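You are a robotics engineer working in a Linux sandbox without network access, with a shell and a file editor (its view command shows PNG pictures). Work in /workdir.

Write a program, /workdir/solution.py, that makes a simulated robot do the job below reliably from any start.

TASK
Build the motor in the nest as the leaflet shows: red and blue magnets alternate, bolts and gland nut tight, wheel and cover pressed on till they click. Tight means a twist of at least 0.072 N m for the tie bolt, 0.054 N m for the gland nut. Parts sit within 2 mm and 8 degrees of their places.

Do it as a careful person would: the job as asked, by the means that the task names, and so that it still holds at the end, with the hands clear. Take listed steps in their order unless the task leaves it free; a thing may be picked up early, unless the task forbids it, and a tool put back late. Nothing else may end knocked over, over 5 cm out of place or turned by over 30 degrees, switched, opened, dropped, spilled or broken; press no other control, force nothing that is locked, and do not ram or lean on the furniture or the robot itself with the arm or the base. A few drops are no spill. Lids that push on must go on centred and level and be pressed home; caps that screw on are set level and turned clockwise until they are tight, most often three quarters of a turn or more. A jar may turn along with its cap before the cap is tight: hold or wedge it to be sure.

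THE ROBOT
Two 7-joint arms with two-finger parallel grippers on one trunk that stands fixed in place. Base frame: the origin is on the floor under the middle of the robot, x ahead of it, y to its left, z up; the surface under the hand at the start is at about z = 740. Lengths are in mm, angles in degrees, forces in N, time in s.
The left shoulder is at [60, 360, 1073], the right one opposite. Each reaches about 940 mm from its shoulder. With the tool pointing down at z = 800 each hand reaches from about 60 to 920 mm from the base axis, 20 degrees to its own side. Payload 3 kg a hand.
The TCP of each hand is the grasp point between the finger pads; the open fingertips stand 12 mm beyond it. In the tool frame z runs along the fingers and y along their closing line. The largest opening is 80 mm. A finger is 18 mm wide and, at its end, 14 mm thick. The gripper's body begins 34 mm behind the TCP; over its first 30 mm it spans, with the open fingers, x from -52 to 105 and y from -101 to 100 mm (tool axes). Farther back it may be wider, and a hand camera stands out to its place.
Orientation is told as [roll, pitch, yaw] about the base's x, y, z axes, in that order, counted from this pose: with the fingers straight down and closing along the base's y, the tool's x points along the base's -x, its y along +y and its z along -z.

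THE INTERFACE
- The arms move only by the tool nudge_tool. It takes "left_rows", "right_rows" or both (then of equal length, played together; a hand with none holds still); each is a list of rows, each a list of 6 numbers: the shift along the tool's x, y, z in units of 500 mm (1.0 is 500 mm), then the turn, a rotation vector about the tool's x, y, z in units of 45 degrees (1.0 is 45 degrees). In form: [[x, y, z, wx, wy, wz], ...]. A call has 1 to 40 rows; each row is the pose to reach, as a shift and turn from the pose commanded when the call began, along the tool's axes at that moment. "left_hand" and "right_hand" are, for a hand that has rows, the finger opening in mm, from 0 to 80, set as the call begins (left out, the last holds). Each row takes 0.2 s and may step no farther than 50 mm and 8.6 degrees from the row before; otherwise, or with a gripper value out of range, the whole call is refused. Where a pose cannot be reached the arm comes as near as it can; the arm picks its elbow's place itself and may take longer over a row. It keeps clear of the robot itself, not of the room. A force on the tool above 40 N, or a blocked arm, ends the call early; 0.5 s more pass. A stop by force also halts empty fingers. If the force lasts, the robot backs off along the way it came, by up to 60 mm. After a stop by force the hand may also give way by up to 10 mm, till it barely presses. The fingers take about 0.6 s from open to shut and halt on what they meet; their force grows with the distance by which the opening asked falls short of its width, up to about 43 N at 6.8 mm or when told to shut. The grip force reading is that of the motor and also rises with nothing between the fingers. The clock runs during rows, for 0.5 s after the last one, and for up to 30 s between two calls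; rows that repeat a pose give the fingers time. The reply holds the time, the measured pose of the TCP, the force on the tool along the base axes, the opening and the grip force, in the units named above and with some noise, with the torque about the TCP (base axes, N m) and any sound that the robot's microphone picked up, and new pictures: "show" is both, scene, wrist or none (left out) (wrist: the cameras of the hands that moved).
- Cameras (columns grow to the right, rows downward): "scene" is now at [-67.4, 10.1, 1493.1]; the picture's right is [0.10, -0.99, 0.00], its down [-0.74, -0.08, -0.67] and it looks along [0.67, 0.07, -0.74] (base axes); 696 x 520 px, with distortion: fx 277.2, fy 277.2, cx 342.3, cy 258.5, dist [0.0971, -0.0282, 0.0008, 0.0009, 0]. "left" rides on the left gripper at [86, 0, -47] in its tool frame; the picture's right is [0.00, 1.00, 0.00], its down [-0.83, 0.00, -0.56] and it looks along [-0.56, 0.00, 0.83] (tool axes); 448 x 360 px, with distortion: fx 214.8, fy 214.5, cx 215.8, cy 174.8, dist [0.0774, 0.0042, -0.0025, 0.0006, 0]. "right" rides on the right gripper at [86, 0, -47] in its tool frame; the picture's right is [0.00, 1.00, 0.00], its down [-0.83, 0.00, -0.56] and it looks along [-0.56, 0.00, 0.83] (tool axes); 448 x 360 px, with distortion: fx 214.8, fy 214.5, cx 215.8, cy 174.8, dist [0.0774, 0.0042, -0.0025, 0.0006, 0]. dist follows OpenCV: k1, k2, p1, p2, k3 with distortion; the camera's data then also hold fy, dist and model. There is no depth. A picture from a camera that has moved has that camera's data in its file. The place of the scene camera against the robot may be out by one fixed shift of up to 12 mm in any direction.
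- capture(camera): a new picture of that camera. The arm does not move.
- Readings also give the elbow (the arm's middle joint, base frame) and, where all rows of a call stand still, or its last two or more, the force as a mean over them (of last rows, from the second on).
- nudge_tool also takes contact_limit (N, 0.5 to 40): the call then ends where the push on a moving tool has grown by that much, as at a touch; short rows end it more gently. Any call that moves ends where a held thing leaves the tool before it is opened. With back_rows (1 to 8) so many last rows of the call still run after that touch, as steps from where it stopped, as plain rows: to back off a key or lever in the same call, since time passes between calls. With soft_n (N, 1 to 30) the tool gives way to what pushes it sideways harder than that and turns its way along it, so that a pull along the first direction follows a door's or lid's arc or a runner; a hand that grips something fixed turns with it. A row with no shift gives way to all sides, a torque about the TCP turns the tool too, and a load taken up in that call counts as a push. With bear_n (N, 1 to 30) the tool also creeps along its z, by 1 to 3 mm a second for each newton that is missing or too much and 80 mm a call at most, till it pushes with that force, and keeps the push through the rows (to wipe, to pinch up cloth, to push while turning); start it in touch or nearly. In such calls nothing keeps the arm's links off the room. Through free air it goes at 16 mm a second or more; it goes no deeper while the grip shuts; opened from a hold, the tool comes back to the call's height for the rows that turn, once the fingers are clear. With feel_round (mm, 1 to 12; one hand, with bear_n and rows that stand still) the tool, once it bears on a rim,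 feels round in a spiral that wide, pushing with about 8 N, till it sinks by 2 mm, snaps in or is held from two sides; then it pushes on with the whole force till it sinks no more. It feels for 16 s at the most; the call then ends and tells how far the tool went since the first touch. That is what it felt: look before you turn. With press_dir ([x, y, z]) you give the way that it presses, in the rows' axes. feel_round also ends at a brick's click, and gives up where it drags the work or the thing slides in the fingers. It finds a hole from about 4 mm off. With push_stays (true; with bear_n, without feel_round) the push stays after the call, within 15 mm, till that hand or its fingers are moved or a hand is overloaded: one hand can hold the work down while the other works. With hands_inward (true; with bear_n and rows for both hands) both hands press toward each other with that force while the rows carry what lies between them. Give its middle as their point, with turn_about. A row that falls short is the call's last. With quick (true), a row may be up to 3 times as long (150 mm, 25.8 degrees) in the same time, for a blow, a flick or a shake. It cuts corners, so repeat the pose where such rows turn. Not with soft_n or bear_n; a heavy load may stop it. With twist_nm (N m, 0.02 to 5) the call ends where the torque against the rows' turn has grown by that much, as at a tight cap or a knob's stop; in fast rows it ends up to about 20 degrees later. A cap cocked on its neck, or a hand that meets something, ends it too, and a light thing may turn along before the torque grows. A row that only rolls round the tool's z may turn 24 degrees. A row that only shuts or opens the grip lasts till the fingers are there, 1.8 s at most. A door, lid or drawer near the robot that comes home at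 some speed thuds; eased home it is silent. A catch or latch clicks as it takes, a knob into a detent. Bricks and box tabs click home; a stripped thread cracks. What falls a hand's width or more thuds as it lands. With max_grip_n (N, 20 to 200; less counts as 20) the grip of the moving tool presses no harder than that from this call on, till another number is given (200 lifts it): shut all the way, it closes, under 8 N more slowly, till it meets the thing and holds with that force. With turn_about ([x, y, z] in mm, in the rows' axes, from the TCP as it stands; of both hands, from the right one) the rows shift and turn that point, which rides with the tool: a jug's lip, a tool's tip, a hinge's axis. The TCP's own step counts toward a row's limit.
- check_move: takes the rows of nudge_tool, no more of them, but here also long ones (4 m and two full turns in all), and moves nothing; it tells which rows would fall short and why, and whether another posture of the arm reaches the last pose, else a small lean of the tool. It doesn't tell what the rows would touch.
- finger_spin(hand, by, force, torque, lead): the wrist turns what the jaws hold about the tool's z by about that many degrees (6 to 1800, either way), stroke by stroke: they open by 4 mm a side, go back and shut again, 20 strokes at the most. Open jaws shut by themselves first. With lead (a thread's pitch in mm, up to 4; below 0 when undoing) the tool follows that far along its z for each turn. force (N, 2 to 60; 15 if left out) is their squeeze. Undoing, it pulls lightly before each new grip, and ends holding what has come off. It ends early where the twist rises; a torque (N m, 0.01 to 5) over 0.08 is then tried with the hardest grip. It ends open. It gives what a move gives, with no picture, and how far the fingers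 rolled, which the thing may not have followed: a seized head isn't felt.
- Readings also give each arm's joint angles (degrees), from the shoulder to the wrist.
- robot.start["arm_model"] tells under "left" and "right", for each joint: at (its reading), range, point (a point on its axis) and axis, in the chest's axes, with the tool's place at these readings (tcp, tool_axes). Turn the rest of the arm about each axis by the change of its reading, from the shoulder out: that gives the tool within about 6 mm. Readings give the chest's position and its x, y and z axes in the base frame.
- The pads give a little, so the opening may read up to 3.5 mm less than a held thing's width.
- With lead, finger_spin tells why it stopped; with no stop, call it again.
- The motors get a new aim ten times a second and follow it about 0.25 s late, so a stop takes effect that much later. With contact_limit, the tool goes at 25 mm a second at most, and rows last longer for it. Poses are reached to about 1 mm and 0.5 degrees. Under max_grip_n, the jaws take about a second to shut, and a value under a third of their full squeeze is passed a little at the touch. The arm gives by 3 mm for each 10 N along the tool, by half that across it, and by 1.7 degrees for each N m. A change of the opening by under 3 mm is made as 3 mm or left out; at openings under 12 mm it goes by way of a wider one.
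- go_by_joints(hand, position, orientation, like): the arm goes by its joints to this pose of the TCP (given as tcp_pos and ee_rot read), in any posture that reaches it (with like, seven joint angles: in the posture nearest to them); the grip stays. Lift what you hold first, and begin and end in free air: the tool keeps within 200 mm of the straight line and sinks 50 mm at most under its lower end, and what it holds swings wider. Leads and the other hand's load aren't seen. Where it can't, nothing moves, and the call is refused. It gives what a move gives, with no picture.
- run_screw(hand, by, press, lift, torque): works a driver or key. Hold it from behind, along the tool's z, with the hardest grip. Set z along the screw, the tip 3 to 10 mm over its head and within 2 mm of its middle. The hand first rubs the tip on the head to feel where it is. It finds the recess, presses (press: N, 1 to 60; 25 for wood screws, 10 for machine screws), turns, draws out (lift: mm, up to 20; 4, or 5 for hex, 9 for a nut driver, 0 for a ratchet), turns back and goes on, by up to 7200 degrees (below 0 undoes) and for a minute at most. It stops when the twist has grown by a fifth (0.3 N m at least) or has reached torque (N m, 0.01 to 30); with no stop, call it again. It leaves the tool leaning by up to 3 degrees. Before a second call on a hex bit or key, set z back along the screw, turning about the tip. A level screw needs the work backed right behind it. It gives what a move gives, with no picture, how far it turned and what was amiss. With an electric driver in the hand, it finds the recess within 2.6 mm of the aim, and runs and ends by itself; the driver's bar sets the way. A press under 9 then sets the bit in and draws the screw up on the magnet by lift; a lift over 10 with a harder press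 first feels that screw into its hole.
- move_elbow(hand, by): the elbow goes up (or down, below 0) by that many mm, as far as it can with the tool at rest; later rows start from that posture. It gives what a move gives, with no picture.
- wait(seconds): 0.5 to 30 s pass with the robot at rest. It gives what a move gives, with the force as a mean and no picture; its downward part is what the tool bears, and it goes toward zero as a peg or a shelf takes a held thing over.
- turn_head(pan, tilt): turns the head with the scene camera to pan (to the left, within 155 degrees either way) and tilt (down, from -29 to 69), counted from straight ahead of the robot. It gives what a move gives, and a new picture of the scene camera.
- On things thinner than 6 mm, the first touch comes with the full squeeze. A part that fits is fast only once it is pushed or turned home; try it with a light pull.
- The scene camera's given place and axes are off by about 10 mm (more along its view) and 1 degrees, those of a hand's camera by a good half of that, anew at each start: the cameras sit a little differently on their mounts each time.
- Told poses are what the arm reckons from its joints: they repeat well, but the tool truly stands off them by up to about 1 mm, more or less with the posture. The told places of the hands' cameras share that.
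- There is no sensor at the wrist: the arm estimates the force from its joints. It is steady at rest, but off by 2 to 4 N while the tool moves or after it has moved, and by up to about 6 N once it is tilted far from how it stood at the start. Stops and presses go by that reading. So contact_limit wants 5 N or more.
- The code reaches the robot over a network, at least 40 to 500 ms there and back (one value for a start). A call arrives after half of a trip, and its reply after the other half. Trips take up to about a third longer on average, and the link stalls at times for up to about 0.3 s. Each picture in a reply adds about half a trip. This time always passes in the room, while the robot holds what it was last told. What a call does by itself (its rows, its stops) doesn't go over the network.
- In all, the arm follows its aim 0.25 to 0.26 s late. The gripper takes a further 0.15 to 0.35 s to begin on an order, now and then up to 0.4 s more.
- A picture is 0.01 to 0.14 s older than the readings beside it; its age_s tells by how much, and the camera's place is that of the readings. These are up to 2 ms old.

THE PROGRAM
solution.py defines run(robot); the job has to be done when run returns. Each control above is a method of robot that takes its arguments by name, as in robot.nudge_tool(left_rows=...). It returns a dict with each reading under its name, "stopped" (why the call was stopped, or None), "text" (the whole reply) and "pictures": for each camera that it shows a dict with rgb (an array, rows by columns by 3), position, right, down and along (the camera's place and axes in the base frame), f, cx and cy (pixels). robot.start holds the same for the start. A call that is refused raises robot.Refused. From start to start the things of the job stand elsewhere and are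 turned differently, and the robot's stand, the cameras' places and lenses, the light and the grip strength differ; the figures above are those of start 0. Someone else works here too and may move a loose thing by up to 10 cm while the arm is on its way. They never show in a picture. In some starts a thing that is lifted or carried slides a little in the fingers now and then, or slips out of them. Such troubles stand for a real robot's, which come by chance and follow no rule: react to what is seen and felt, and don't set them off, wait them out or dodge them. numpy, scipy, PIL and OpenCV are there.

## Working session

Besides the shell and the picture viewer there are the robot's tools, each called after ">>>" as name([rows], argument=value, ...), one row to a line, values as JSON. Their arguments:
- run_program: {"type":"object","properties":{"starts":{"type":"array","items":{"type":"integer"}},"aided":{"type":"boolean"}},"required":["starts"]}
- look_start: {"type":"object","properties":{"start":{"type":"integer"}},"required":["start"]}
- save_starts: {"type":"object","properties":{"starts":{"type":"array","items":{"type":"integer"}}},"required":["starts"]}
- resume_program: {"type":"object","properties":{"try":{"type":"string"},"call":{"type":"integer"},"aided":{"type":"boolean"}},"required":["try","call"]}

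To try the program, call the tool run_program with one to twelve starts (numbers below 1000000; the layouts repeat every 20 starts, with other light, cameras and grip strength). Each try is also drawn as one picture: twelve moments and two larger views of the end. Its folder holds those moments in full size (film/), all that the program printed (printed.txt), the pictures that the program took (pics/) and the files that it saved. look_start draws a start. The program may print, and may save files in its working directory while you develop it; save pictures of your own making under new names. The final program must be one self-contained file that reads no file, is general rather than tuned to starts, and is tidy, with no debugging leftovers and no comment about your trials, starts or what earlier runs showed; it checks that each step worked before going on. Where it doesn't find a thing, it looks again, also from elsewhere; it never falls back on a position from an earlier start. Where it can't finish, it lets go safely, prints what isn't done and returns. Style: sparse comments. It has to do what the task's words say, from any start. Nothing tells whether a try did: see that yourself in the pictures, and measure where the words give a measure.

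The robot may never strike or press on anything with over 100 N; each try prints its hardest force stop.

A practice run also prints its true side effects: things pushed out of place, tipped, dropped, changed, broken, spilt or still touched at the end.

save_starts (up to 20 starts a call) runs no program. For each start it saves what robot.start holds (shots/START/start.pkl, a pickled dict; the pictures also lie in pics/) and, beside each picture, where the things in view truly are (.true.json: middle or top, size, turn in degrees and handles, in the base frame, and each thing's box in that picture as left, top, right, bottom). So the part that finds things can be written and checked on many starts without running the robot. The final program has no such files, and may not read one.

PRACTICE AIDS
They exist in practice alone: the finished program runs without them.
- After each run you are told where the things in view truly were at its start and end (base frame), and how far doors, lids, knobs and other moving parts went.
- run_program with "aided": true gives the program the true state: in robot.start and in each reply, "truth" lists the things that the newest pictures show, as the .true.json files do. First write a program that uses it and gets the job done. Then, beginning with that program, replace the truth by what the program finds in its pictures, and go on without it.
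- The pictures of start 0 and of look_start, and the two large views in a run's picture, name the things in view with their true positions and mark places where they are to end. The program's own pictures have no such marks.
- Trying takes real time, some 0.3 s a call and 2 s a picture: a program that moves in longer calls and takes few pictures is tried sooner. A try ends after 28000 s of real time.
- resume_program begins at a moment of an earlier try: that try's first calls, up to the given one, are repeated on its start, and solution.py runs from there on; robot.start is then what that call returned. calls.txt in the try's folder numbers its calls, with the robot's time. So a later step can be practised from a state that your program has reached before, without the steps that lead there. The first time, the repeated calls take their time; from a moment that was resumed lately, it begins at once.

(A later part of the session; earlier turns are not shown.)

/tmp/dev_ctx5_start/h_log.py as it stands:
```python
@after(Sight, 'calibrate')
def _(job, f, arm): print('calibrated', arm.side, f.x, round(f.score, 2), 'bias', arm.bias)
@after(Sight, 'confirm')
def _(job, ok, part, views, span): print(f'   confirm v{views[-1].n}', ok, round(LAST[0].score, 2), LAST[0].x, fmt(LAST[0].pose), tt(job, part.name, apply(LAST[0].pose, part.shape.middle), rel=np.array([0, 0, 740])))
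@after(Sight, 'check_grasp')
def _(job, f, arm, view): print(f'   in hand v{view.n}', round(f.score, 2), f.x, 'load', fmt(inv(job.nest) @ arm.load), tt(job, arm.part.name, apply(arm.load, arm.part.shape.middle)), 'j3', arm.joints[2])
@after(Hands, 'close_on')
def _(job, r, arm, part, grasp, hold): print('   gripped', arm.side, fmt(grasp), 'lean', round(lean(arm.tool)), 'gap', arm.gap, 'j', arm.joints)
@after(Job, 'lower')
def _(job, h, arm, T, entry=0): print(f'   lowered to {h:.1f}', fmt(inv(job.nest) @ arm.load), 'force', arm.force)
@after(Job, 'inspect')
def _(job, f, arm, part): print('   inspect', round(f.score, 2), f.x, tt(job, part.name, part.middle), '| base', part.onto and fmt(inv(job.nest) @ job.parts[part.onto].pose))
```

```bash
cd /workdir/dev; cat v6_plans.py v7_hands.py
```

```text
# ---------------------------------------------------------------- choosing how to take things

STROKE = 20.0


@functools.lru_cache(None)
def grasps(part, fine):
    """All tool poses, in the part's frame, at which only the pads touch it; their holds, flaws, and fitness for placing."""
    near, found = HAND_SKIN[np.linalg.norm(HAND_SKIN, axis=1) < 125], []
    upright_only = part.shape in (DRIVER, WHEEL, COVER, NUT)
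    for hold, pitch in itertools.product(part.holds, range(-180, 180, 5 if fine else 10)):
        pads = fingers(round(hold.width + 2.5)).skin(4)
        corner = np.clip(6.5 * np.sin(np.radians(2 * pitch)), -5, 5) * (part.shape.height < 25)
        offs = [(0, corner)]
        if fine:
            offs += [(k * hold.aside, corner) for k in (-1, -0.5, 0.5, 1)] if hold.aside else [(0, x) for x in (-5.5, -3, 3, 5.5)]
        for (aside, along), jaw in itertools.product(offs, hold.jaws or range(0, 360, 10 if fine else 15)):
            G = pose(z=hold.z, yaw=jaw) @ pose(aside, pitch=pitch) @ DOWN @ pose(along, 0, -hold.short)
            if hold.jaws or not jaw:
                free = part.shape.distance(apply(G, pads)).min() > 0.2 and part.shape.distance(apply(G, near)).min() > 3
            if free:
                placing = hold.placing and (not pitch and not along if upright_only else abs(pitch) <= 15 and not aside)
                found.append((G, hold, 0.3 * abs(aside) + 0.8 * abs(along - corner), placing))
    return tuple(np.array(column) for column in zip(*found))


def hand_gap(A, gap_a, poses, gap_b):
    """How much room there is between a hand at A and one at each of the poses; the fingers need less of it."""
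    back = inv(A) @ np.asarray(poses)
    tips, body, mine = spread(back, fingers(round(gap_b)).skin(4)), spread(back, HAND_SKIN), fingers(round(gap_a))
    return np.min([mine.distance(tips).min(1) + 5, mine.distance(body).min(1)]
                  + [shape.distance(points).min(1) for shape in (PALM, CUFF) for points in (tips, body)], 0)


class Plan:
    def __init__(self, cost, arm, part_pose, grasp, hold, placing, opening):
        self.cost, self.arm, self.pose, self.grasp, self.hold = cost, arm, part_pose, grasp, hold
        self.placing, self.opening = placing, opening


class Planner(Sight):
    def guises(self, part):
        """The poses in which the part looks as it does now."""
        P = part.pose
        if not part.period and 6 < tilt_of(P) < 174:
            P = P @ pose(yaw=np.degrees(np.arctan2(P[2, 1], P[2, 0])))
        return [P, P @ part.flip] if part.flips else [P]

    def crowding(self, arm, poses, *without):
        """A cost for poses that bring the hand's body near to things."""
        cost, near = np.zeros(len(poses)), np.arange(len(poses))
        for side, above, price in ((15, 12, 3.0), (8, 5, 4.0), (4, 2.5, np.inf)):
            parts = [i[self.rise(arm.body(poses[i]), side, above, *without) > 0] for i in np.split(near, range(600, len(near), 600))
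                     if len(i)]
            near = np.concatenate(parts) if parts else near
            cost[near] += price
        return cost

    def picks(self, part, fine=False):
        """The ways to take the part from where it lies, best first."""
        G, holds, flaws, placing = grasps(part, fine)
        plans = []
        for P, hold in itertools.product(self.guises(part), part.holds):
            T = P @ G
            chosen = np.flatnonzero((holds == hold) & (lean(T) < 43) & (np.abs(T[:, 2, 1]) < 0.45))
            if not len(chosen):
                continue
            T = T[chosen]
            tips = [self.rise(spread(T, fingers(round(gap)).skin(5)), 0.6, 0.6, part)
                    for gap in (hold.width, hold.girth + 6, hold.girth + 13)]
            palm = self.rise(spread(T, PALM.skin(11)), 5, 2.8, part)
            back = np.max([0 * palm, palm, *tips[:2]], 0) / np.cos(np.radians(lean(T)))
            T[:, :3, 3] -= back[:, None] * T[:, :3, 2]
            roomy = tips[2] < back + 0.1
            base = (0.9 * lean(T) + 2.0 * back + 3.0 * ~roomy + 40 * np.abs(T[:, 2, 1]) + flaws[chosen]
                    + 6.0 * (hold is not part.holds[0]))
            base[hold.short + back > 11.6] = np.inf
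            for arm in self.arms:
                cost = base + arm.strain(T)
                ok = np.flatnonzero(np.isfinite(cost))
                cost[ok] += self.crowding(arm, T[ok], part)
                plans += [Plan(cost[i], arm, P, inv(P) @ T[i], hold, placing[chosen[i]], hold.girth + (13 if roomy[i] else 6))
                          for i in ok if np.isfinite(cost[i])]
        return sorted(plans, key=lambda plan: plan.cost)

    def drop(self, part, poses, hold):
        """How far over its seat the part has to be let go to keep the fingertips off the motor."""
        return np.maximum(0, np.max([self.rise(spread(poses, fingers(round(gap)).skin(5)), 0.2, 0.7, part)
                                     for gap in (hold.width + 1, hold.girth + 6)], 0))

    def placements(self, arm, part, grasp, hold, start):
        """The cost of each way to put the part in with this grasp, and its goal; best first."""
        goals = np.array([self.goal(part) @ pose(yaw=a) for a in range(0, 360, part.period or 15)])
        T = goals @ grasp
        cost = arm.strain(T) + 0.01 * np.abs(arm.swing(T) - arm.swing(start))
        cost[arm.stretch(pose(z=part.entry + 10) @ T) > STRETCH] = np.inf
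        ok = np.flatnonzero(np.isfinite(cost))
        if len(ok):
            drop = self.drop(part, T[ok], hold)
            T[ok, 2, 3] += drop
            cost[ok] += np.where(drop > part.loose, np.inf, 0.7 * drop) + self.crowding(arm, T[ok], part)
        return np.sort(cost), goals[np.argsort(cost)]

    def direct_plan(self, part, picks):
        """The best of the picks from which the part can go straight into the motor."""
        best, least, cheapest = None, np.inf, np.inf
        for plan in [p for p in picks if p.placing][:150]:
            if plan.cost + cheapest > least + 3:
                break
            cost = self.placements(plan.arm, part, plan.grasp, plan.hold, plan.pose @ plan.grasp)[0][0]
            cheapest = min(cheapest, cost)
            if plan.cost + cost < least:
                best, least = plan, plan.cost + cost
        return best

    def takeovers(self, part, grasp, hold):
        """The straight placing grasps that a hand with this grasp leaves room for: (this grasp, theirs, its hold, room)."""
        G, holds, _, placing = grasps(part, False)
        straight = np.flatnonzero(placing & (G[:, 2, 2] < -0.999))
        for mine, i in itertools.product([grasp, part.flip @ grasp][:1 + part.flips], straight):
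            room = hand_gap(mine, hold.girth + 7, [G[i] @ pose(z=-d) for d in (0, 15, 40)], holds[i].girth + 13).min()
            if room > 6.5:
                yield mine, G[i], holds[i], room

    def meetings(self, arm, part, grasp, hold):
        """Pairs of this hand's grasp and a plan for the other to take the part over in the air; best first."""
        other, plans = self.other(arm), []
        spots = [(x, y, TABLE + 75) for x in (400, 460, 520) for y in (-70, 0, 70)]
        turns = [pose(yaw=way) @ pose(roll=-arm.sign * tilt) @ pose(yaw=spin) @ DOWN
                 for way in (-25, 0, 25) for tilt in range(15, 91, 15) for spin in range(0, 360, 15)]
        A = np.array([shifted(R, *spot) for spot in spots for R in turns])
        A = A[np.isfinite(arm.strain(A))]
        for mine, theirs, their_hold, room in self.takeovers(part, grasp, hold):
            B = A @ inv(mine) @ theirs
            cost = (arm.strain(A) + other.strain(B) + other.strain(B @ pose(z=-110)) + (lean(A) ** 2 + 1.5 * lean(B) ** 2) / 1500
                    + 0.5 * max(0, 14 - room) + self.placements(other, part, theirs, their_hold, other.home)[0][0])
            cost[(arm.sign * (arm.wrist(A) - other.wrist(B))[:, 1] < 250) | (lean(B) > 95)] = np.inf
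            best = np.argsort(cost)[:60]
            best = best[np.isfinite(cost[best])]
            if len(best):
                load = spread(A[best] @ inv(mine), part.shape.skin(8))
                points = [load, arm.body(A[best]), *(other.body(B[best] @ pose(z=-d)) for d in (0, 55, 110))]
                ups = np.maximum(self.rise(np.concatenate(points, 1), 25, 22, part), TABLE + 45 - load[..., 2].min(1)).clip(0)
                plans += [(mine, Plan(cost[k] + up / 15, other, shifted(A[k] @ inv(mine), z=up), theirs, their_hold, True,
                                      their_hold.girth + 13)) for k, up in zip(best, ups)]
        return sorted(plans, key=lambda pair: pair[1].cost)

    def driving(self, arm, grasp, tip):
        """The hand's pose that has the driver's tip at this point."""
        return min((arm.leaned(pose(*tip, yaw) @ grasp, tip, 14) for yaw in range(0, 360, 15)),
                   key=lambda T: arm.strain(T) + 0.2 * lean(T) + 0.03 * abs(arm.swing(T) - arm.swing(arm.tool)))

    def trouble(self, part, T):
        """The cost of taking the part from the pose T, with the driver in its stand."""
        driver = self.parts["driver"]
        now, part.pose, driver.pose = (part.pose, driver.pose), T, self.goal(driver)
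        picks = self.picks(part)
        part.pose, driver.pose = now
        return picks[0].cost if picks else np.inf

    def stroke(self, part, arm, grasp, known):
        """The first of the strokes with which the driver's bit can push the part to where it is easier to take:
        the hand's pose and the way, or None. known keeps the costs of the places tried."""
        driver, skin, ways = self.parts["driver"], apply(part.pose, part.shape.skin(4)), Disc(1).p @ np.eye(2, 3)
        foot = np.r_[part.middle[:2], TABLE + 3]
        rays = foot - ways[:, None] * np.arange(0, 70, 0.5)[:, None]
        tips = rays[np.arange(len(ways)), (hull(skin).outside(rays) > 6.5).argmax(1)]
        far = foot + 45 * unit((foot - arm.shoulder) * (1, 1, 0))
        poses = np.array([shifted(self.driving(arm, grasp, far), *-far)] * len(ways))
        poses[:, :3, 3] += tips
        best, least, places, seen = None, self.trouble(part, part.pose) - 8, [(np.zeros(3), None, 0)], set()
        for place, first, count in places:
            if count == 13 or least < 14 + 2 * count:
                break
            cells = [tuple(np.round((foot + place + STROKE * way)[:2] / 16)) for way in ways]
            new = np.array([i for i, cell in enumerate(cells) if cell not in seen], int)
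            for along in (0, STROKE / 2, STROKE):
                if len(new):
                    T = np.array([shifted(poses[i], *place + along * ways[i]) for i in new])
                    tool = np.concatenate([arm.body(T), spread(T @ inv(grasp), DRIVER.skin(5))], 1)
                    free = np.isfinite(arm.strain(T)) & (self.rise(tool, 3, 1, part, driver) <= 0)
                    moved = skin + (place + along * ways[new])[:, None] + 2 * UP
                    new = new[free & ((self.rise(moved, along / 5, 0, part, driver) <= 0) | (along == 0))]
            for i in new:
                if cells[i] not in seen:
                    seen.add(cells[i])
                    places.append((place + STROKE * ways[i], first or (poses[i], ways[i]), count + 1))
                    if cells[i] not in known:
                        known[cells[i]] = self.trouble(part, shifted(part.pose, *places[-1][0]))
                    if known[cells[i]] + 2 * count < least:
                        best, least = places[-1][1], known[cells[i]] + 2 * count
        return best


# ---------------------------------------------------------------- taking things

class Hands(Planner):
    def study(self, arm, part, T):
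        """Looks at the part from beside the pose T; false if it has turned out to lie otherwise than was thought."""
        before = part.pose
        self.send_home(self.other(arm))
        view = self.look(arm, self.viewpoint(arm, self.face(part), self.sideways(arm, T), 115, 22, part), 80)
        if not self.confirm(part, [view], 7):
            part.lost = True
            raise Trouble(f"the {part.name} is not where it was")
        if part.home is not None and part.plug:
            self.orient(part, [view])
        moved = untwist(inv(before) @ part.pose)
        return view if np.linalg.norm(moved[:3]) < 3.5 and np.linalg.norm(moved[3:]) < 8 else None

    def pick(self, part, plan):
        """Looks from the side and from just above, then grips the part; false if the plan has to be made anew."""
        arm, part.pose = plan.arm, plan.pose
        side_view = self.study(arm, part, plan.pose @ plan.grasp)
        if side_view is None:
            return False
        T = part.pose @ plan.grasp
        clear = self.rise(spread([T], fingers(round(plan.opening)).skin(5)), 10, 9)[0]
        view = self.look(arm, arm.drawn_in(shifted(T, z=max(clear, 12)), 0), min(80, plan.opening + 16))
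        if not (self.confirm(part, [view], 3, keep=True) and self.confirm(part, [side_view, view], 3)):
            part.lost = True
            raise Trouble(f"the {part.name} is not where it was")
        T = part.pose @ plan.grasp
        way = unit(UP - T[2, 1] * T[:3, 1])
        arm.move(shifted(T, *way * (arm.target[2, 3] - T[2, 3])), gap=plan.opening, rest=3)
        self.close_on(part, part.pose, plan)
        return True

    def close_on(self, part, at, plan):
        arm, hold, T = plan.arm, plan.hold, at @ plan.grasp
        for _ in range(2):
            arm.move(T, contact_limit=10, rest=2)
            if np.linalg.norm((arm.tool - T)[:3, 3]) < 2.5 or np.linalg.norm(arm.force) > 8:
                break
        if np.linalg.norm((arm.tool - T)[:3, 3]) > 2.5:
            raise Trouble(f"the fingers were stopped short of the {part.name}")
        for deeper in (0, 1.8):
            if deeper:
                arm.move(arm.target @ pose(z=deeper), rest=2)
            off = untwist(inv(T) @ arm.tool)
            arm.grip(0, rest=4)
            gap = arm.gap
            if max(1.0, hold.width - 4) < gap < hold.width + 2.5:
                arm.part, arm.hold, part.pose = part, hold, None
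                arm.grasp = arm.taken = plan.grasp @ twist(off * (1, 0, 1, 0, 1, 0))
                return
            arm.grip(hold.girth + 8)
            if not hold.width < gap < hold.girth + 1:
                break
        raise Trouble(f"the {part.name} was not gripped well")

    def let_go(self, arm, at=None):
        part, arm.part = arm.part, None
        part.pose = arm.load if at is None else at
        for _ in range(3):
            if not arm.grip(arm.hold.girth + 7, rest=4):
                break

    def set_aside(self, arm):
        """Sets the held part down, as flat as the hand can lay it, on a free place that either hand can get at."""
        part, now = arm.part, arm.load
        leans = np.array([pose(pitch=p) @ DOWN for p in np.arange(-44, 44.1, 0.5)])
        lowest, middle = (spread(leans @ inv(arm.grasp), points)[..., 2].min(1) for points in (part.shape.points, [part.shape.middle]))
        tips, body = (spread(leans, points)[..., 2].min(1) for points in (fingers(round(arm.hold.girth + 7)).points, HAND_SKIN))
        spares = np.max([0 * lowest, lowest - tips + 0.5, lowest - body + 5], 0)
        flattest = np.argmin(middle - lowest + 2 * spares)
        level, spare = shifted(leans[flattest], z=-lowest[flattest]) @ inv(arm.grasp), spares[flattest]
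        level = shifted(level, *-apply(level, part.shape.middle)[:2])
        spots = lattice(420, 20) + (530, self.nest[1, 3], TABLE)
        spots = spots[(spots[:, 0] > 380) & (spots[:, 0] < 720)]
        room = np.vstack([Shape(Slab(Disc(r), z, z)).skin(20) for r, z in ((part.shape.radius + 22, 1), (75, 44), (115, 55))])
        spots = spots[self.rise(spots[:, None] + room, 14, 1) <= 0]
        way = np.linalg.norm(spots - now[:3, 3], axis=1) + np.linalg.norm(spots - self.nest[:3, 3], axis=1)
        places = np.array([pose(*spot, yaw) @ level for spot in spots[np.argsort(way)[:25]] for yaw in range(0, 360, 30)])
        T = pose(z=spare) @ places @ arm.grasp
        cost = (np.repeat(np.sort(way)[:25], 12) / 40 + arm.strain(T) + self.crowding(arm, T)
                + 0.02 * np.abs(arm.swing(T) - arm.swing(arm.tool)))
        if not np.isfinite(cost.min()):
            raise Trouble(f"there is no room to set the {part.name} down")
        T = T[cost.argmin()]
        self.travel(arm, shifted(T, z=8), rest=1)
        arm.move(shifted(T, z=-1), contact_limit=7, rest=2)
        self.let_go(arm, places[cost.argmin()])
        part.lost = spare > 4 or abs(wrap(tilt_of(level), 90)) > 4 or part.slender and abs(level[2, 2]) > 0.5

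    def hand_over(self, arm):
        """The other hand takes the part over in the air, in a hold from which it can go in; false if it cannot."""
        part, other = arm.part, self.other(arm)
        for grasp, plan in self.meetings(arm, part, arm.grasp, arm.hold)[:60]:
            A, B = plan.pose @ grasp, plan.pose @ plan.grasp
            if (all(a.posture(T) is not None for a, T in ((arm, A), (other, B), (other, B @ pose(z=-110))))
                    and hand_gap(A, arm.gap, self.route(other, B @ pose(z=-110), 80), 80).min() > 25):
                break
        else:
            return False
        arm.grasp = arm.taken = grasp
        self.travel(arm, A, rest=2)
        try:
            views = [self.look(other, B @ pose(z=-110), 80)]
            other.move(B @ pose(z=-35), step=20, gap=plan.opening, rest=3, show=True)
            views.append(other.view())
            arm.grip(None, rest=1)
            seen = self.sight_held(arm, views)
            other.move(seen @ plan.grasp @ pose(z=-25), rest=2)
            self.close_on(part, seen, plan)
        except Trouble:
            self.back_away(other)
            raise
        self.let_go(arm)
        part.pose = None
        self.back_away(arm)
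        return True

    def back_away(self, arm):
        arm.move(arm.target @ pose(z=-40), step=10)
        arm.move(arm.drawn_in(arm.target @ pose(z=-100)))
        self.send_home(arm)

    def sight_held(self, arm, views):
        """The pose of the part in this hand, as the other hand's views show it."""
        shape, hand = arm.part.shape, hand_at(arm.tool, arm.gap)
        turns = [arm.tool @ pose(pitch=a) @ inv(arm.grasp) for a in range(-12, 13, 4)]
        T = scan(views, shape, turns, lattice(5, 1.0, range(-5, 6)), hand)[0][1]
        fits = [settle(views, shape, P, (1.5, 1.5, 1.5, 2, 2, 2), hand) for P in (arm.load, T)]
        fit = fits[fits[1].score > fits[0].score + 0.04]
        return fit.pose if fit.score > 0.25 else arm.load

    def fetch(self, part):
        """Gets the part into a hand that can put it in, and returns that arm."""
        for _ in range(6):
            if part.lost:
                self.find(part)
            if not part.oriented:
                part.oriented = self.orient(part, self.look_round(part.middle, 150, 4, part))
            picks = self.picks(part)
            plan = self.direct_plan(part, picks)
            if plan is None or plan.cost > 14:
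                picks = self.picks(part, True)
                plan = self.direct_plan(part, picks)
            if plan and part.oriented and plan.cost < max(22, picks[0].cost + 6):
                if self.pick(part, plan):
                    return plan.arm
                continue
            if not picks:
                break
            if part.slender or min(map(tilt_of, self.guises(part))) > 25:
                plan = next((p for p in picks[:300] if any(self.takeovers(part, p.grasp, p.hold))), picks[0])
                if self.pick(part, plan):
                    arm = self.other(plan.arm) if self.hand_over(plan.arm) else plan.arm
                    if part.oriented and arm is not plan.arm:
                        return arm
                    self.set_aside(arm)
            elif self.pick(part, picks[0]):
                self.set_aside(picks[0].arm)
        raise Trouble(f"no hand can get at the {part.name}")
```

```bash
cd /workdir/dev; cat v8_job.py; cat h_log.py; cat x6.py; cat lg.py
```

```text
# ---------------------------------------------------------------- the job

def spiral(k, step):
    return step * np.sqrt(k) * np.array([np.cos(2.4 * k), np.sin(2.4 * k)])


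class Job(Hands):
    def holding(self, part):
        return next((arm for arm in self.arms if arm.part is part), None)

    def holder(self, part):
        """The arm that holds the part, once it is fetched."""
        driver = self.parts["driver"]
        if part is not driver and not self.holding(part):
            self.rake(part)
            self.put_back(driver)
        return self.holding(part) or self.fetch(part)

    def rake(self, part):
        """Where the part lies in a tight spot, pushes it out over the mat with the driver's bit."""
        driver, known = self.parts["driver"], {}
        if part.lost or apply(part.pose, part.shape.points)[:, 2].min() > TABLE + 3 or self.trouble(part, part.pose) < 30:
            return
        if not self.holding(driver) and not any(self.stroke(part, p.arm, p.grasp, known) for p in self.picks(driver)[:1]):
            return
        arm, span = self.holder(driver), 7
        for _ in range(24):
            view = self.look(arm, self.viewpoint(arm, self.face(part), heading(arm.tool), 270, 7, part))
            self.check_grasp(arm, view)
            view.blockers.append((DRIVER, arm.load))
            part.lost = not self.confirm(part, [view], span, 0.4)
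            stroke = None if part.lost else self.stroke(part, arm, arm.grasp, known)
            if stroke is None:
                return
            (T, way), span = stroke, 16
            self.travel(arm, shifted(T, z=part.shape.height + 6), rest=2)
            arm.move(T, contact_limit=8, rest=2)
            if arm.tool[2, 3] - T[2, 3] < 3:
                arm.move(shifted(T, *way * (STROKE + 3.5)), contact_limit=9, rest=1)
                part.pose = shifted(part.pose, *way * max(0, (arm.tool - T)[:3, 3] @ way - 5))
                arm.move(shifted(arm.target, *-2.5 * way))

    def lower(self, arm, T, entry):
        """Goes down to T, the part meeting the motor that far over it; returns how far above T the hand was stopped."""
        for _ in range(3):
            before = arm.force[2]
            stopped = arm.move(T, contact_limit=7, rest=2)
            height = arm.tool[2, 3] - T[2, 3]
            if not stopped or height < 1 or arm.force[2] - before > 3 or entry - 5 < height < entry + 1:
                break
        return height

    def sink(self, arm, T):
        """Takes the part down to T as far as the fingers allow. Where it catches on a rim, it is pushed a little harder,
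        then felt in; if that fails too, it is lifted clear and the answer is false."""
        part, drop = arm.part, self.drop(arm.part, [T], arm.hold)[0]
        limit = max(drop + 1.2, part.loose)
        arm.move(shifted(T, z=part.entry + 2), step=12, rest=2)
        height = drop + self.lower(arm, shifted(T, z=drop), part.entry - drop)
        for options in ({}, {"feel_round": 2.5}):
            if height > limit:
                arm.bear(8 if options else 11, 3, **options)
                caught, height = height, arm.tool[2, 3] - T[2, 3]
                if limit < height < caught - 3:
                    height = drop + self.lower(arm, shifted(arm.target, z=drop - height), -9)
        if -3 < height <= limit and apart(arm.tool, T) < 4.5:
            return True
        arm.move(shifted(arm.target, z=max(4, part.entry + 6 - height)), step=6)
        return False

    def insert(self, arm):
        """Brings the held part down into its place, as far as the fingers allow; returns that place."""
        part, misses = arm.part, 0
        for attempt in range(6):
            (cost, *_), (goal, *_) = self.placements(arm, part, arm.grasp, arm.hold, arm.tool)
            if not np.isfinite(cost):
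                break
            before = arm.grasp
            view = self.look(arm, shifted(goal, z=part.entry + (38 if part.shape is MAGNET else 9)) @ arm.grasp)
            if not self.check_grasp(arm, view, attempt > 0) and part.shape is not DRIVER:
                break
            if np.abs(untwist(inv(before) @ arm.grasp)).max() > 3:
                continue
            if part.shape is MAGNET and misses:
                rotor, turn = self.parts["rotor"], inv(self.goal(part)) @ goal
                self.follow(rotor, [view], [(MAGNET, arm.load)])
                goal = self.goal(part) @ turn
            if part.shape is BOLT:
                hole = settle([view], BOLT_HOLE, goal, (0.8, 0.8, 0.03, 0.03, 0.03, 0.03), [(BOLT, arm.load)], windows=(2.5, 2, 1.5))
                goal = hole.pose if hole.score > 0.5 else goal
            if self.sink(arm, shifted(goal, *spiral(misses, 1.0)) @ arm.grasp):
                return goal
            misses += 1
        if not (part.slender and self.hand_over(arm)):
            self.set_aside(arm)
        raise Trouble(f"the {part.name} did not go in")

    def press(self, arm, part, force):
        """Presses the part down with the fingertips."""
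        poses = np.array([pose(*part.pose[:3, 3], yaw) @ DOWN for yaw in heading(arm.tool) + np.arange(0, 360, 30)])
        poses[:, 2, 3] += self.rise(spread(poses, fingers(part.press).skin(3)), 0, 0)
        T = poses[np.argmin(arm.strain(poses) + 0.02 * np.abs(arm.swing(poses) - arm.swing(arm.tool)))]
        arm.move(shifted(arm.target, z=max(0, T[2, 3] + 10 - arm.target[2, 3])), step=8, rest=2)
        arm.move(shifted(T, z=10), gap=part.press, rest=4)
        if arm.gap > part.press + 4:
            arm.grip(arm.gap + 10)
            raise Trouble(f"the fingers did not shut over the {part.name}")
        arm.move(shifted(T, z=-1), step=2, contact_limit=6, rest=2)
        arm.bear(force, 6)
        height = arm.tool[2, 3] - T[2, 3]
        arm.move(shifted(arm.target, z=8), step=4)
        return height

    def inspect(self, arm, part):
        """Looks at the part from two sides and tells whether it sits in its place."""
        goal, point = part.pose, self.face(part) + UP * 6
        first = self.viewpoint(arm, point, heading(arm.tool), 110, 30, *self.parts.values())
        views = [self.look(arm, first, 80),
                 self.look(arm, self.viewpoint(arm, point, self.sideways(arm, first), 110, 30, *self.parts.values()))]
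        if part.onto:
            self.follow(self.parts[part.onto], views, self.around(point, self.parts[part.onto]))
        if part.shape is MAGNET:
            part.pose, part.lost = self.goal(part), not self.in_slot(part, views)
            return not part.lost
        others = self.around(point, part)
        seated = settle(views, part.shape, goal, (0.7, 0.7, 0.7, 1, 1, 3), others)
        tilts = [goal] + [about(part.middle, 9 * np.r_[way, 0]) @ goal for way in Disc(1).p[::3]]
        T = scan(views, part.shape, [shifted(T, z=z) for T in tilts for z in (4, 12)], lattice(3, 1.5, range(-3, 5)), others)[0][1]
        askew = settle(views, part.shape, T, (1.5, 1.5, 2, 5, 5, 3), others)
        self.verdict = seated, askew
        off = untwist(inv(goal) @ askew.pose)
        tilted = np.linalg.norm(off[3:5]) > 6 and not part.slender
        if askew.score > max(0.5, seated.score + 0.08) and askew.count > max(30, 0.8 * seated.count) and (off[2] > 2.5 or tilted):
            part.pose = askew.pose
            return False
        part.lost = seated.score < 0.35
        if part.period:
            part.pose = shifted(seated.pose, z=goal[2, 3] - seated.pose[2, 3])
        if part.plug and not part.lost:
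            self.orient(part, views)
        return not part.lost and abs(wrap(yaw_of(inv(goal) @ part.pose))) < 6.5

    def choose_slot(self, magnet):
        """Gives the magnet the next free slot of its colour: blue on the nest's x axis, red on its y axis."""
        views = self.look_round(self.face(magnet), 115, 1, magnet)
        magnet.lost = not self.confirm(magnet, views, 7)
        points = apply(magnet.pose, [(x, 0, z) for x in (-3, 0, 3) for z in range(3, 29, 2)])
        red = self.redness(views, points[unhidden(points, views[0].camera[:3, 3], self.around(points[0], magnet))])
        if magnet.lost or abs(red) < 0.25:
            raise Trouble(f"the {magnet.name} does not show its colour")
        taken = [p.seat[:2, 3] for p in self.parts.values() if p.fitted and p.shape is MAGNET]
        free = [s for s in range(int(red > 0), 4, 2) if not any(np.allclose(SLOTS[s], place) for place in taken)]
        if not free:
            raise Trouble(f"there is no slot left for the {magnet.name}")
        magnet.seat, magnet.colour = pose(*SLOTS[free[0]], 59, 90 * (free[0] + 1)), np.sign(red)

    def in_place(self, part, high=2.0):
        """Whether the part has already come to its place, or no more than so high over it."""
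        if part.lost:
            self.find(part)
        if part.pose is None or part.seat is None:
            return False
        offs = [inv(self.goal(part)) @ P for P in self.guises(part)]
        return any(apart(off, np.eye(4)) < 2.5 and off[2, 3] < high and tilt_of(off) < 6
                   and (not part.period or abs(wrap(yaw_of(off), part.period)) < 6.5) for off in offs)

    def bring(self, part):
        """Gets the part to its place, unless it is there, and returns the arm that is at work there."""
        if not self.in_place(part):
            if part.shape is MAGNET and part.pose is not None:
                self.choose_slot(part)
            arm = self.holder(part)
            clicks, goal = arm.clicks, self.insert(arm)
            if part.shape in (WHEEL, COVER) and arm.clicks == clicks:
                arm.bear(28, 8)
            part.fast = arm.clicks > clicks
            self.let_go(arm, goal)
            return arm
        arm = min(self.arms, key=lambda a: np.linalg.norm(a.shoulder - part.middle))
        self.send_home(self.other(arm))
        self.travel(arm, pose(*self.face(part) + UP * 70, arm.bearing(part.pose)) @ DOWN)
        part.pose = self.goal(part)
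        return arm

    def fit(self, part):
        arm = self.bring(part)
        proud = self.press(arm, part, 10) if part.press is not None else 0
        if not self.inspect(arm, part) or proud > 2.5:
            part.pose = shifted(self.goal(part), z=proud) if proud > 2.5 else part.pose
            raise Trouble(f"the {part.name} does not sit in its place")

    def click_on(self, part):
        arm = self.bring(part)
        clicks = arm.clicks
        proud = 0 if part.fast else self.press(arm, part, 35)
        part.fast |= arm.clicks > clicks
        if not self.inspect(arm, part) or not part.fast:
            part.pose = shifted(self.goal(part), z=max(2.5, proud)) if not (part.fast or part.lost) else part.pose
            raise Trouble(f"the {part.name} has not clicked home")

    def screw_on(self, nut):
        there = self.in_place(nut, nut.loose)
        arm = self.holder(nut)
        nut.pose, arm.part = self.goal(nut) if there else self.insert(arm), None
        for _ in range(4):
            nut.fast = "torque" in (arm.call("finger_spin", by=1200, force=15, torque=0.08, lead=1.25)["stopped"] or "")
            if nut.fast:
                break
        if not self.inspect(arm, nut) or not nut.fast:
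            raise Trouble("the gland nut is not tight")

    def square_up(self, rotor):
        """Turns the rotor back where fitting the magnets has turned it."""
        for _ in range(2):
            if abs(wrap(yaw_of(inv(self.goal(rotor)) @ rotor.pose), 90)) > 3:
                arm = self.fetch(rotor)
                turn = wrap(yaw_of(inv(self.goal(rotor)) @ arm.load), 90)
                arm.move(about(arm.load[:3, 3], -turn * UP) @ arm.target, rest=2)
                self.let_go(arm)
                self.inspect(arm, rotor)

    def tighten(self, bolt):
        arm, head = self.holder(self.parts["driver"]), apply(bolt.pose, (0, 0, 70))
        for attempt in range(5):
            tip = head + np.r_[spiral(attempt, 2.0), 6]
            self.check_grasp(arm, self.look(arm, shifted(self.driving(arm, arm.grasp, tip), z=12)), attempt > 0)
            arm.move(self.driving(arm, arm.grasp, tip), step=8, rest=2)
            clicks = arm.clicks
            arm.call("run_screw", by=3600, press=10, lift=4)
            if arm.clicks > clicks:
                bolt.pose = shifted(bolt.pose, z=-3)
                return
        raise Trouble(f"the {bolt.name} is not tight")

    def put_back(self, tool):
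        if tool.lost:
            self.find(tool)
        if not self.holding(tool) and np.linalg.norm((tool.pose - self.goal(tool))[:3, 3]) < 8:
            return
        arm = self.holder(tool)
        self.let_go(arm, self.insert(arm))
        views = [self.look(arm, self.viewpoint(arm, self.face(tool), heading(arm.tool), 90, 40, tool), 80)]
        if not self.confirm(tool, views, 4):
            tool.lost = True
            raise Trouble(f"the {tool.name} is not back in its stand")

    def put_away(self, driver):
        """Rakes out the parts that are still to come while the driver is in the hand, and puts it back."""
        for part in self.parts.values():
            if self.holding(driver) and part.home is None and not part.fitted:
                self.rake(part)
        self.put_back(driver)

    def steps(self):
        """The leaflet's steps: what to do, with which part, and the words for it."""
        parts = list(self.parts.values())
        fits, bolts, (driver, board, wheel, cover, nut) = [(self.fit, p, "fitted") for p in parts[:-5]], parts[-9:-5], parts[-5:]
        return [*fits[:7], (self.square_up, self.parts["rotor"], "set square"), *fits[7:],
                *((self.tighten, bolt, "tightened") for bolt in bolts), (self.put_away, driver, "put back"),
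                (self.fit, board, "fitted"), (self.click_on, wheel, "pressed on"), (self.click_on, cover, "pressed on"),
                (self.screw_on, nut, "screwed on")]

    def persist(self, step, *arguments, tries=8):
        for _ in range(tries):
            try:
                step(*arguments)
                return True
            except (Trouble, self.robot.Refused) as trouble:
                print(trouble)
        return False

    def withdraw(self):
        for arm in self.arms:
            if arm.part is self.parts["driver"]:
                self.persist(self.put_back, arm.part, tries=1)
            if arm.part:
                self.set_aside(arm)
            self.send_home(arm)


def run(robot):
    job = Job(robot)
    steps = job.steps()
    if job.persist(job.survey, tries=2):
        while steps and job.persist(*steps[0][:2]):
            steps.pop(0)[1].fitted = True
    if job.nest is not None:
        job.persist(job.withdraw, tries=3)
    print("not done: " + ", ".join(f"{part.name} {done}" for _, part, done in steps) if steps else "the motor is built")
def rel(job, T): return fmt(inv(job.nest) @ T)
def nm(job, part, T=None): return tt(job, part.name, apply(part.pose if T is None else T, part.shape.middle))
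@after(Sight, 'calibrate')
def _(job, f, arm): print('calibrated', arm.side, untwist(arm.fix), 'bias', arm.bias, fmt(job.nest))
@after(Sight, 'survey')
def _(job, r):
    for p in job.parts.values():
        if p.home is None: print('   found', p.name, rel(job, p.pose), [t['centre'] - job.nest[:3, 3].round() for k, t in job.robot.truth.items() if k.endswith(tn(p.name))][:1])
@after(Sight, 'confirm')
def _(job, ok, part, views, span, least=0, keep=False): print(f'   confirm v{views[-1].n}', ok, round(LAST[0].score, 2), LAST[0].x, rel(job, LAST[0].pose), nm(job, part, LAST[0].pose))
@after(Sight, 'check_grasp')
def _(job, ok, arm, view, doubt=0): f, slid = job.verdict; print(f'   in hand v{view.n}', round(f.score, 2), 'SLID' if f in slid else round(max([0] + [s.score for s in slid]), 2), f.x, 'load', rel(job, arm.load), nm(job, arm.part, arm.load))
@after(Sight, 'recognise')
def _(job, f, part, views, cloud, upright):
    if not upright: print(f'   recognise v{views[0].n}', len(cloud), round(f.score, 2), rel(job, f.pose), nm(job, part, f.pose))
@after(Sight, 'find')
def _(job, r, part): print('   FOUND', part.name, rel(job, part.pose), nm(job, part))
@after(Sight, 'redness')
def _(job, r, *a): print('   redness', round(r, 2))
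@after(Hands, 'close_on')
def _(job, r, part, at, plan): arm = plan.arm; print('   gripped', arm.side, fmt(arm.grasp), 'lean', round(lean(arm.tool)), 'cost', round(plan.cost), 'gap', arm.gap, 'j', arm.joints.round())
@after(Planner, 'stroke')
def _(job, r, part, arm, grasp, known): print('   STROKE', part.name, rel(job, part.pose), r and (round(lean(r[0])), r[1]), len(known))
@after(Hands, 'set_aside')
def _(job, r, arm): print('   ASIDE', rel(job, arm.load))
@after(Hands, 'hand_over')
def _(job, r, arm): print('   HANDED', r and rel(job, job.other(arm).load))
@after(Hands, 'sight_held')
def _(job, T, arm, views): print(f'   held v{views[0].n}', round(LAST[0].score, 2), untwist(inv(arm.load) @ T), 'leans', lean(arm.tool).round(), lean(job.other(arm).tool).round(), rel(job, T), nm(job, arm.part, T))
@after(Job, 'lower')
def _(job, h, arm, T, entry=0): print(f'   lowered to {h:.1f}', rel(job, arm.load), 'force', arm.force)
@after(Job, 'sink')
def _(job, ok, arm, T): print('   sunk' if ok else '   MISSED', (arm.tool - T)[:3, 3].round(1))
@after(Job, 'press')
def _(job, h, arm, part, force): print(f'   pressed {h:.1f}')
@after(Job, 'inspect')
def _(job, ok, arm, part):
    if part.shape is MAGNET: return print(f'   inspect v{job.robot.n}', ok, nm(job, part), '| base', rel(job, job.parts['rotor'].pose))
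    s, a = job.verdict[:2]
    print(f'   inspect v{job.robot.n}', ok, round(s.score, 2), s.x, '| rival', round(a.score, 2), rel(job, a.pose), nm(job, part), '| base', part.onto and rel(job, job.parts[part.onto].pose))
_persist = Job.persist
def persist(job, step, *a, **k):
    print('==', step.__name__, a[0].name if a else '', f't={job.robot.t:.0f}'); job.robot.limit = job.robot.t + 450
    r = _persist(job, step, *a, **k)
    if r and a: a[0].fitted = True
    job.done = getattr(job, 'done', 0) + bool(r and a); job.verdict = None
    snapshot(job, 'ok' if r else 'FAILED'); return r
Job.persist = persist
DROP=set(); RNG=[None]
_travel=Bench.travel
def travel(job, arm, T, gap=None, **o):
    if arm.part and arm.part.name in DROP and apart(arm.target,T)>60:
        DROP.discard(arm.part.name); arm.lift_elbow()
        rows=job.route(arm,T,arm.gap); k=min(int(RNG[0].integers(2,9)),len(rows)-3)
        arm.play(rows[:k]); part,arm.part=arm.part,None
        arm.play(rows[k:k+2],gap=arm.hold.girth+12)
        part.pose,part.lost=arm.load,True
        raise Trouble(f'DROPPED {part.name} row {k} of {len(rows)} at {rel(job,part.pose)}')
    return _travel(job,arm,T,gap,**o)
Bench.travel=travel
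ODDS=dict(flange=.3,bearing=.2,rotor=.5,magnet=.25,ring=.6,stator=.5,washer=.5,shield=.4,bolt=.45,driver=.5,board=.6,wheel=.3,cover=.5,nut=.5)
def run(robot):
  try:
    job=setup(robot); RNG[0]=np.random.default_rng(int(robot.start['pictures']['scene']['rgb'].astype(int).sum()))
    DROP.update(k for k in job.parts if RNG[0].random()<ODDS[tn(k)]); say('drops:',', '.join(k for k in job.parts if k in DROP))
    job.persist(job.survey,tries=2); failed=[]
    for step,part,_ in job.steps():
        if part.name in failed or step.__name__ in ('tighten','put_away') and 'driver' in failed: continue
        try: ok=job.persist(step,part,tries=5)
        except RuntimeError: ok=False; print('TIME LIMIT')
        except Exception as e: ok=False; traceback.print_exc(file=_LOG); say('ERR',repr(e))
        if not ok:
            part=job.parts['driver'] if step.__name__=='tighten' else part
            failed.append(part.name); say('FAILED',part.name,f't={job.robot.t:.0f}')
            if part.name in ('flange','rotor','stator','shield','cover'): break
            job.persist(job.withdraw,tries=2)
            if part.lost: part.pose=None
    job.persist(job.withdraw,tries=2); say('end',failed,f't={job.robot.t:.0f}')
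  except Exception as e: traceback.print_exc(file=_LOG); say('ERR',repr(e))
import sys,re
out=[];cur=[]
for l in open(sys.argv[1]):
    if l.startswith('## state'): continue
    if l.startswith('=='): out.append(cur);cur=[]
    cur.append(l.rstrip())
out.append(cur)
for c in out[1:]:
    t='\n'.join(c)
    if re.search(sys.argv[2],t):
        for l in c:
            if re.search(r'sealed bearing \[0. 0.\] \[44',l): continue
            l=re.sub(r'stopped in row \d+ \((left|right) hand\): ','',l).replace('; the commanded pose is now the measured one','').replace('nudge_tool','').replace('tool went since the first touch','went')
            l=re.sub(r' +',' ',l); l=re.sub(r'force \[[^]]*\]','',l)
            print(l[:150])
```

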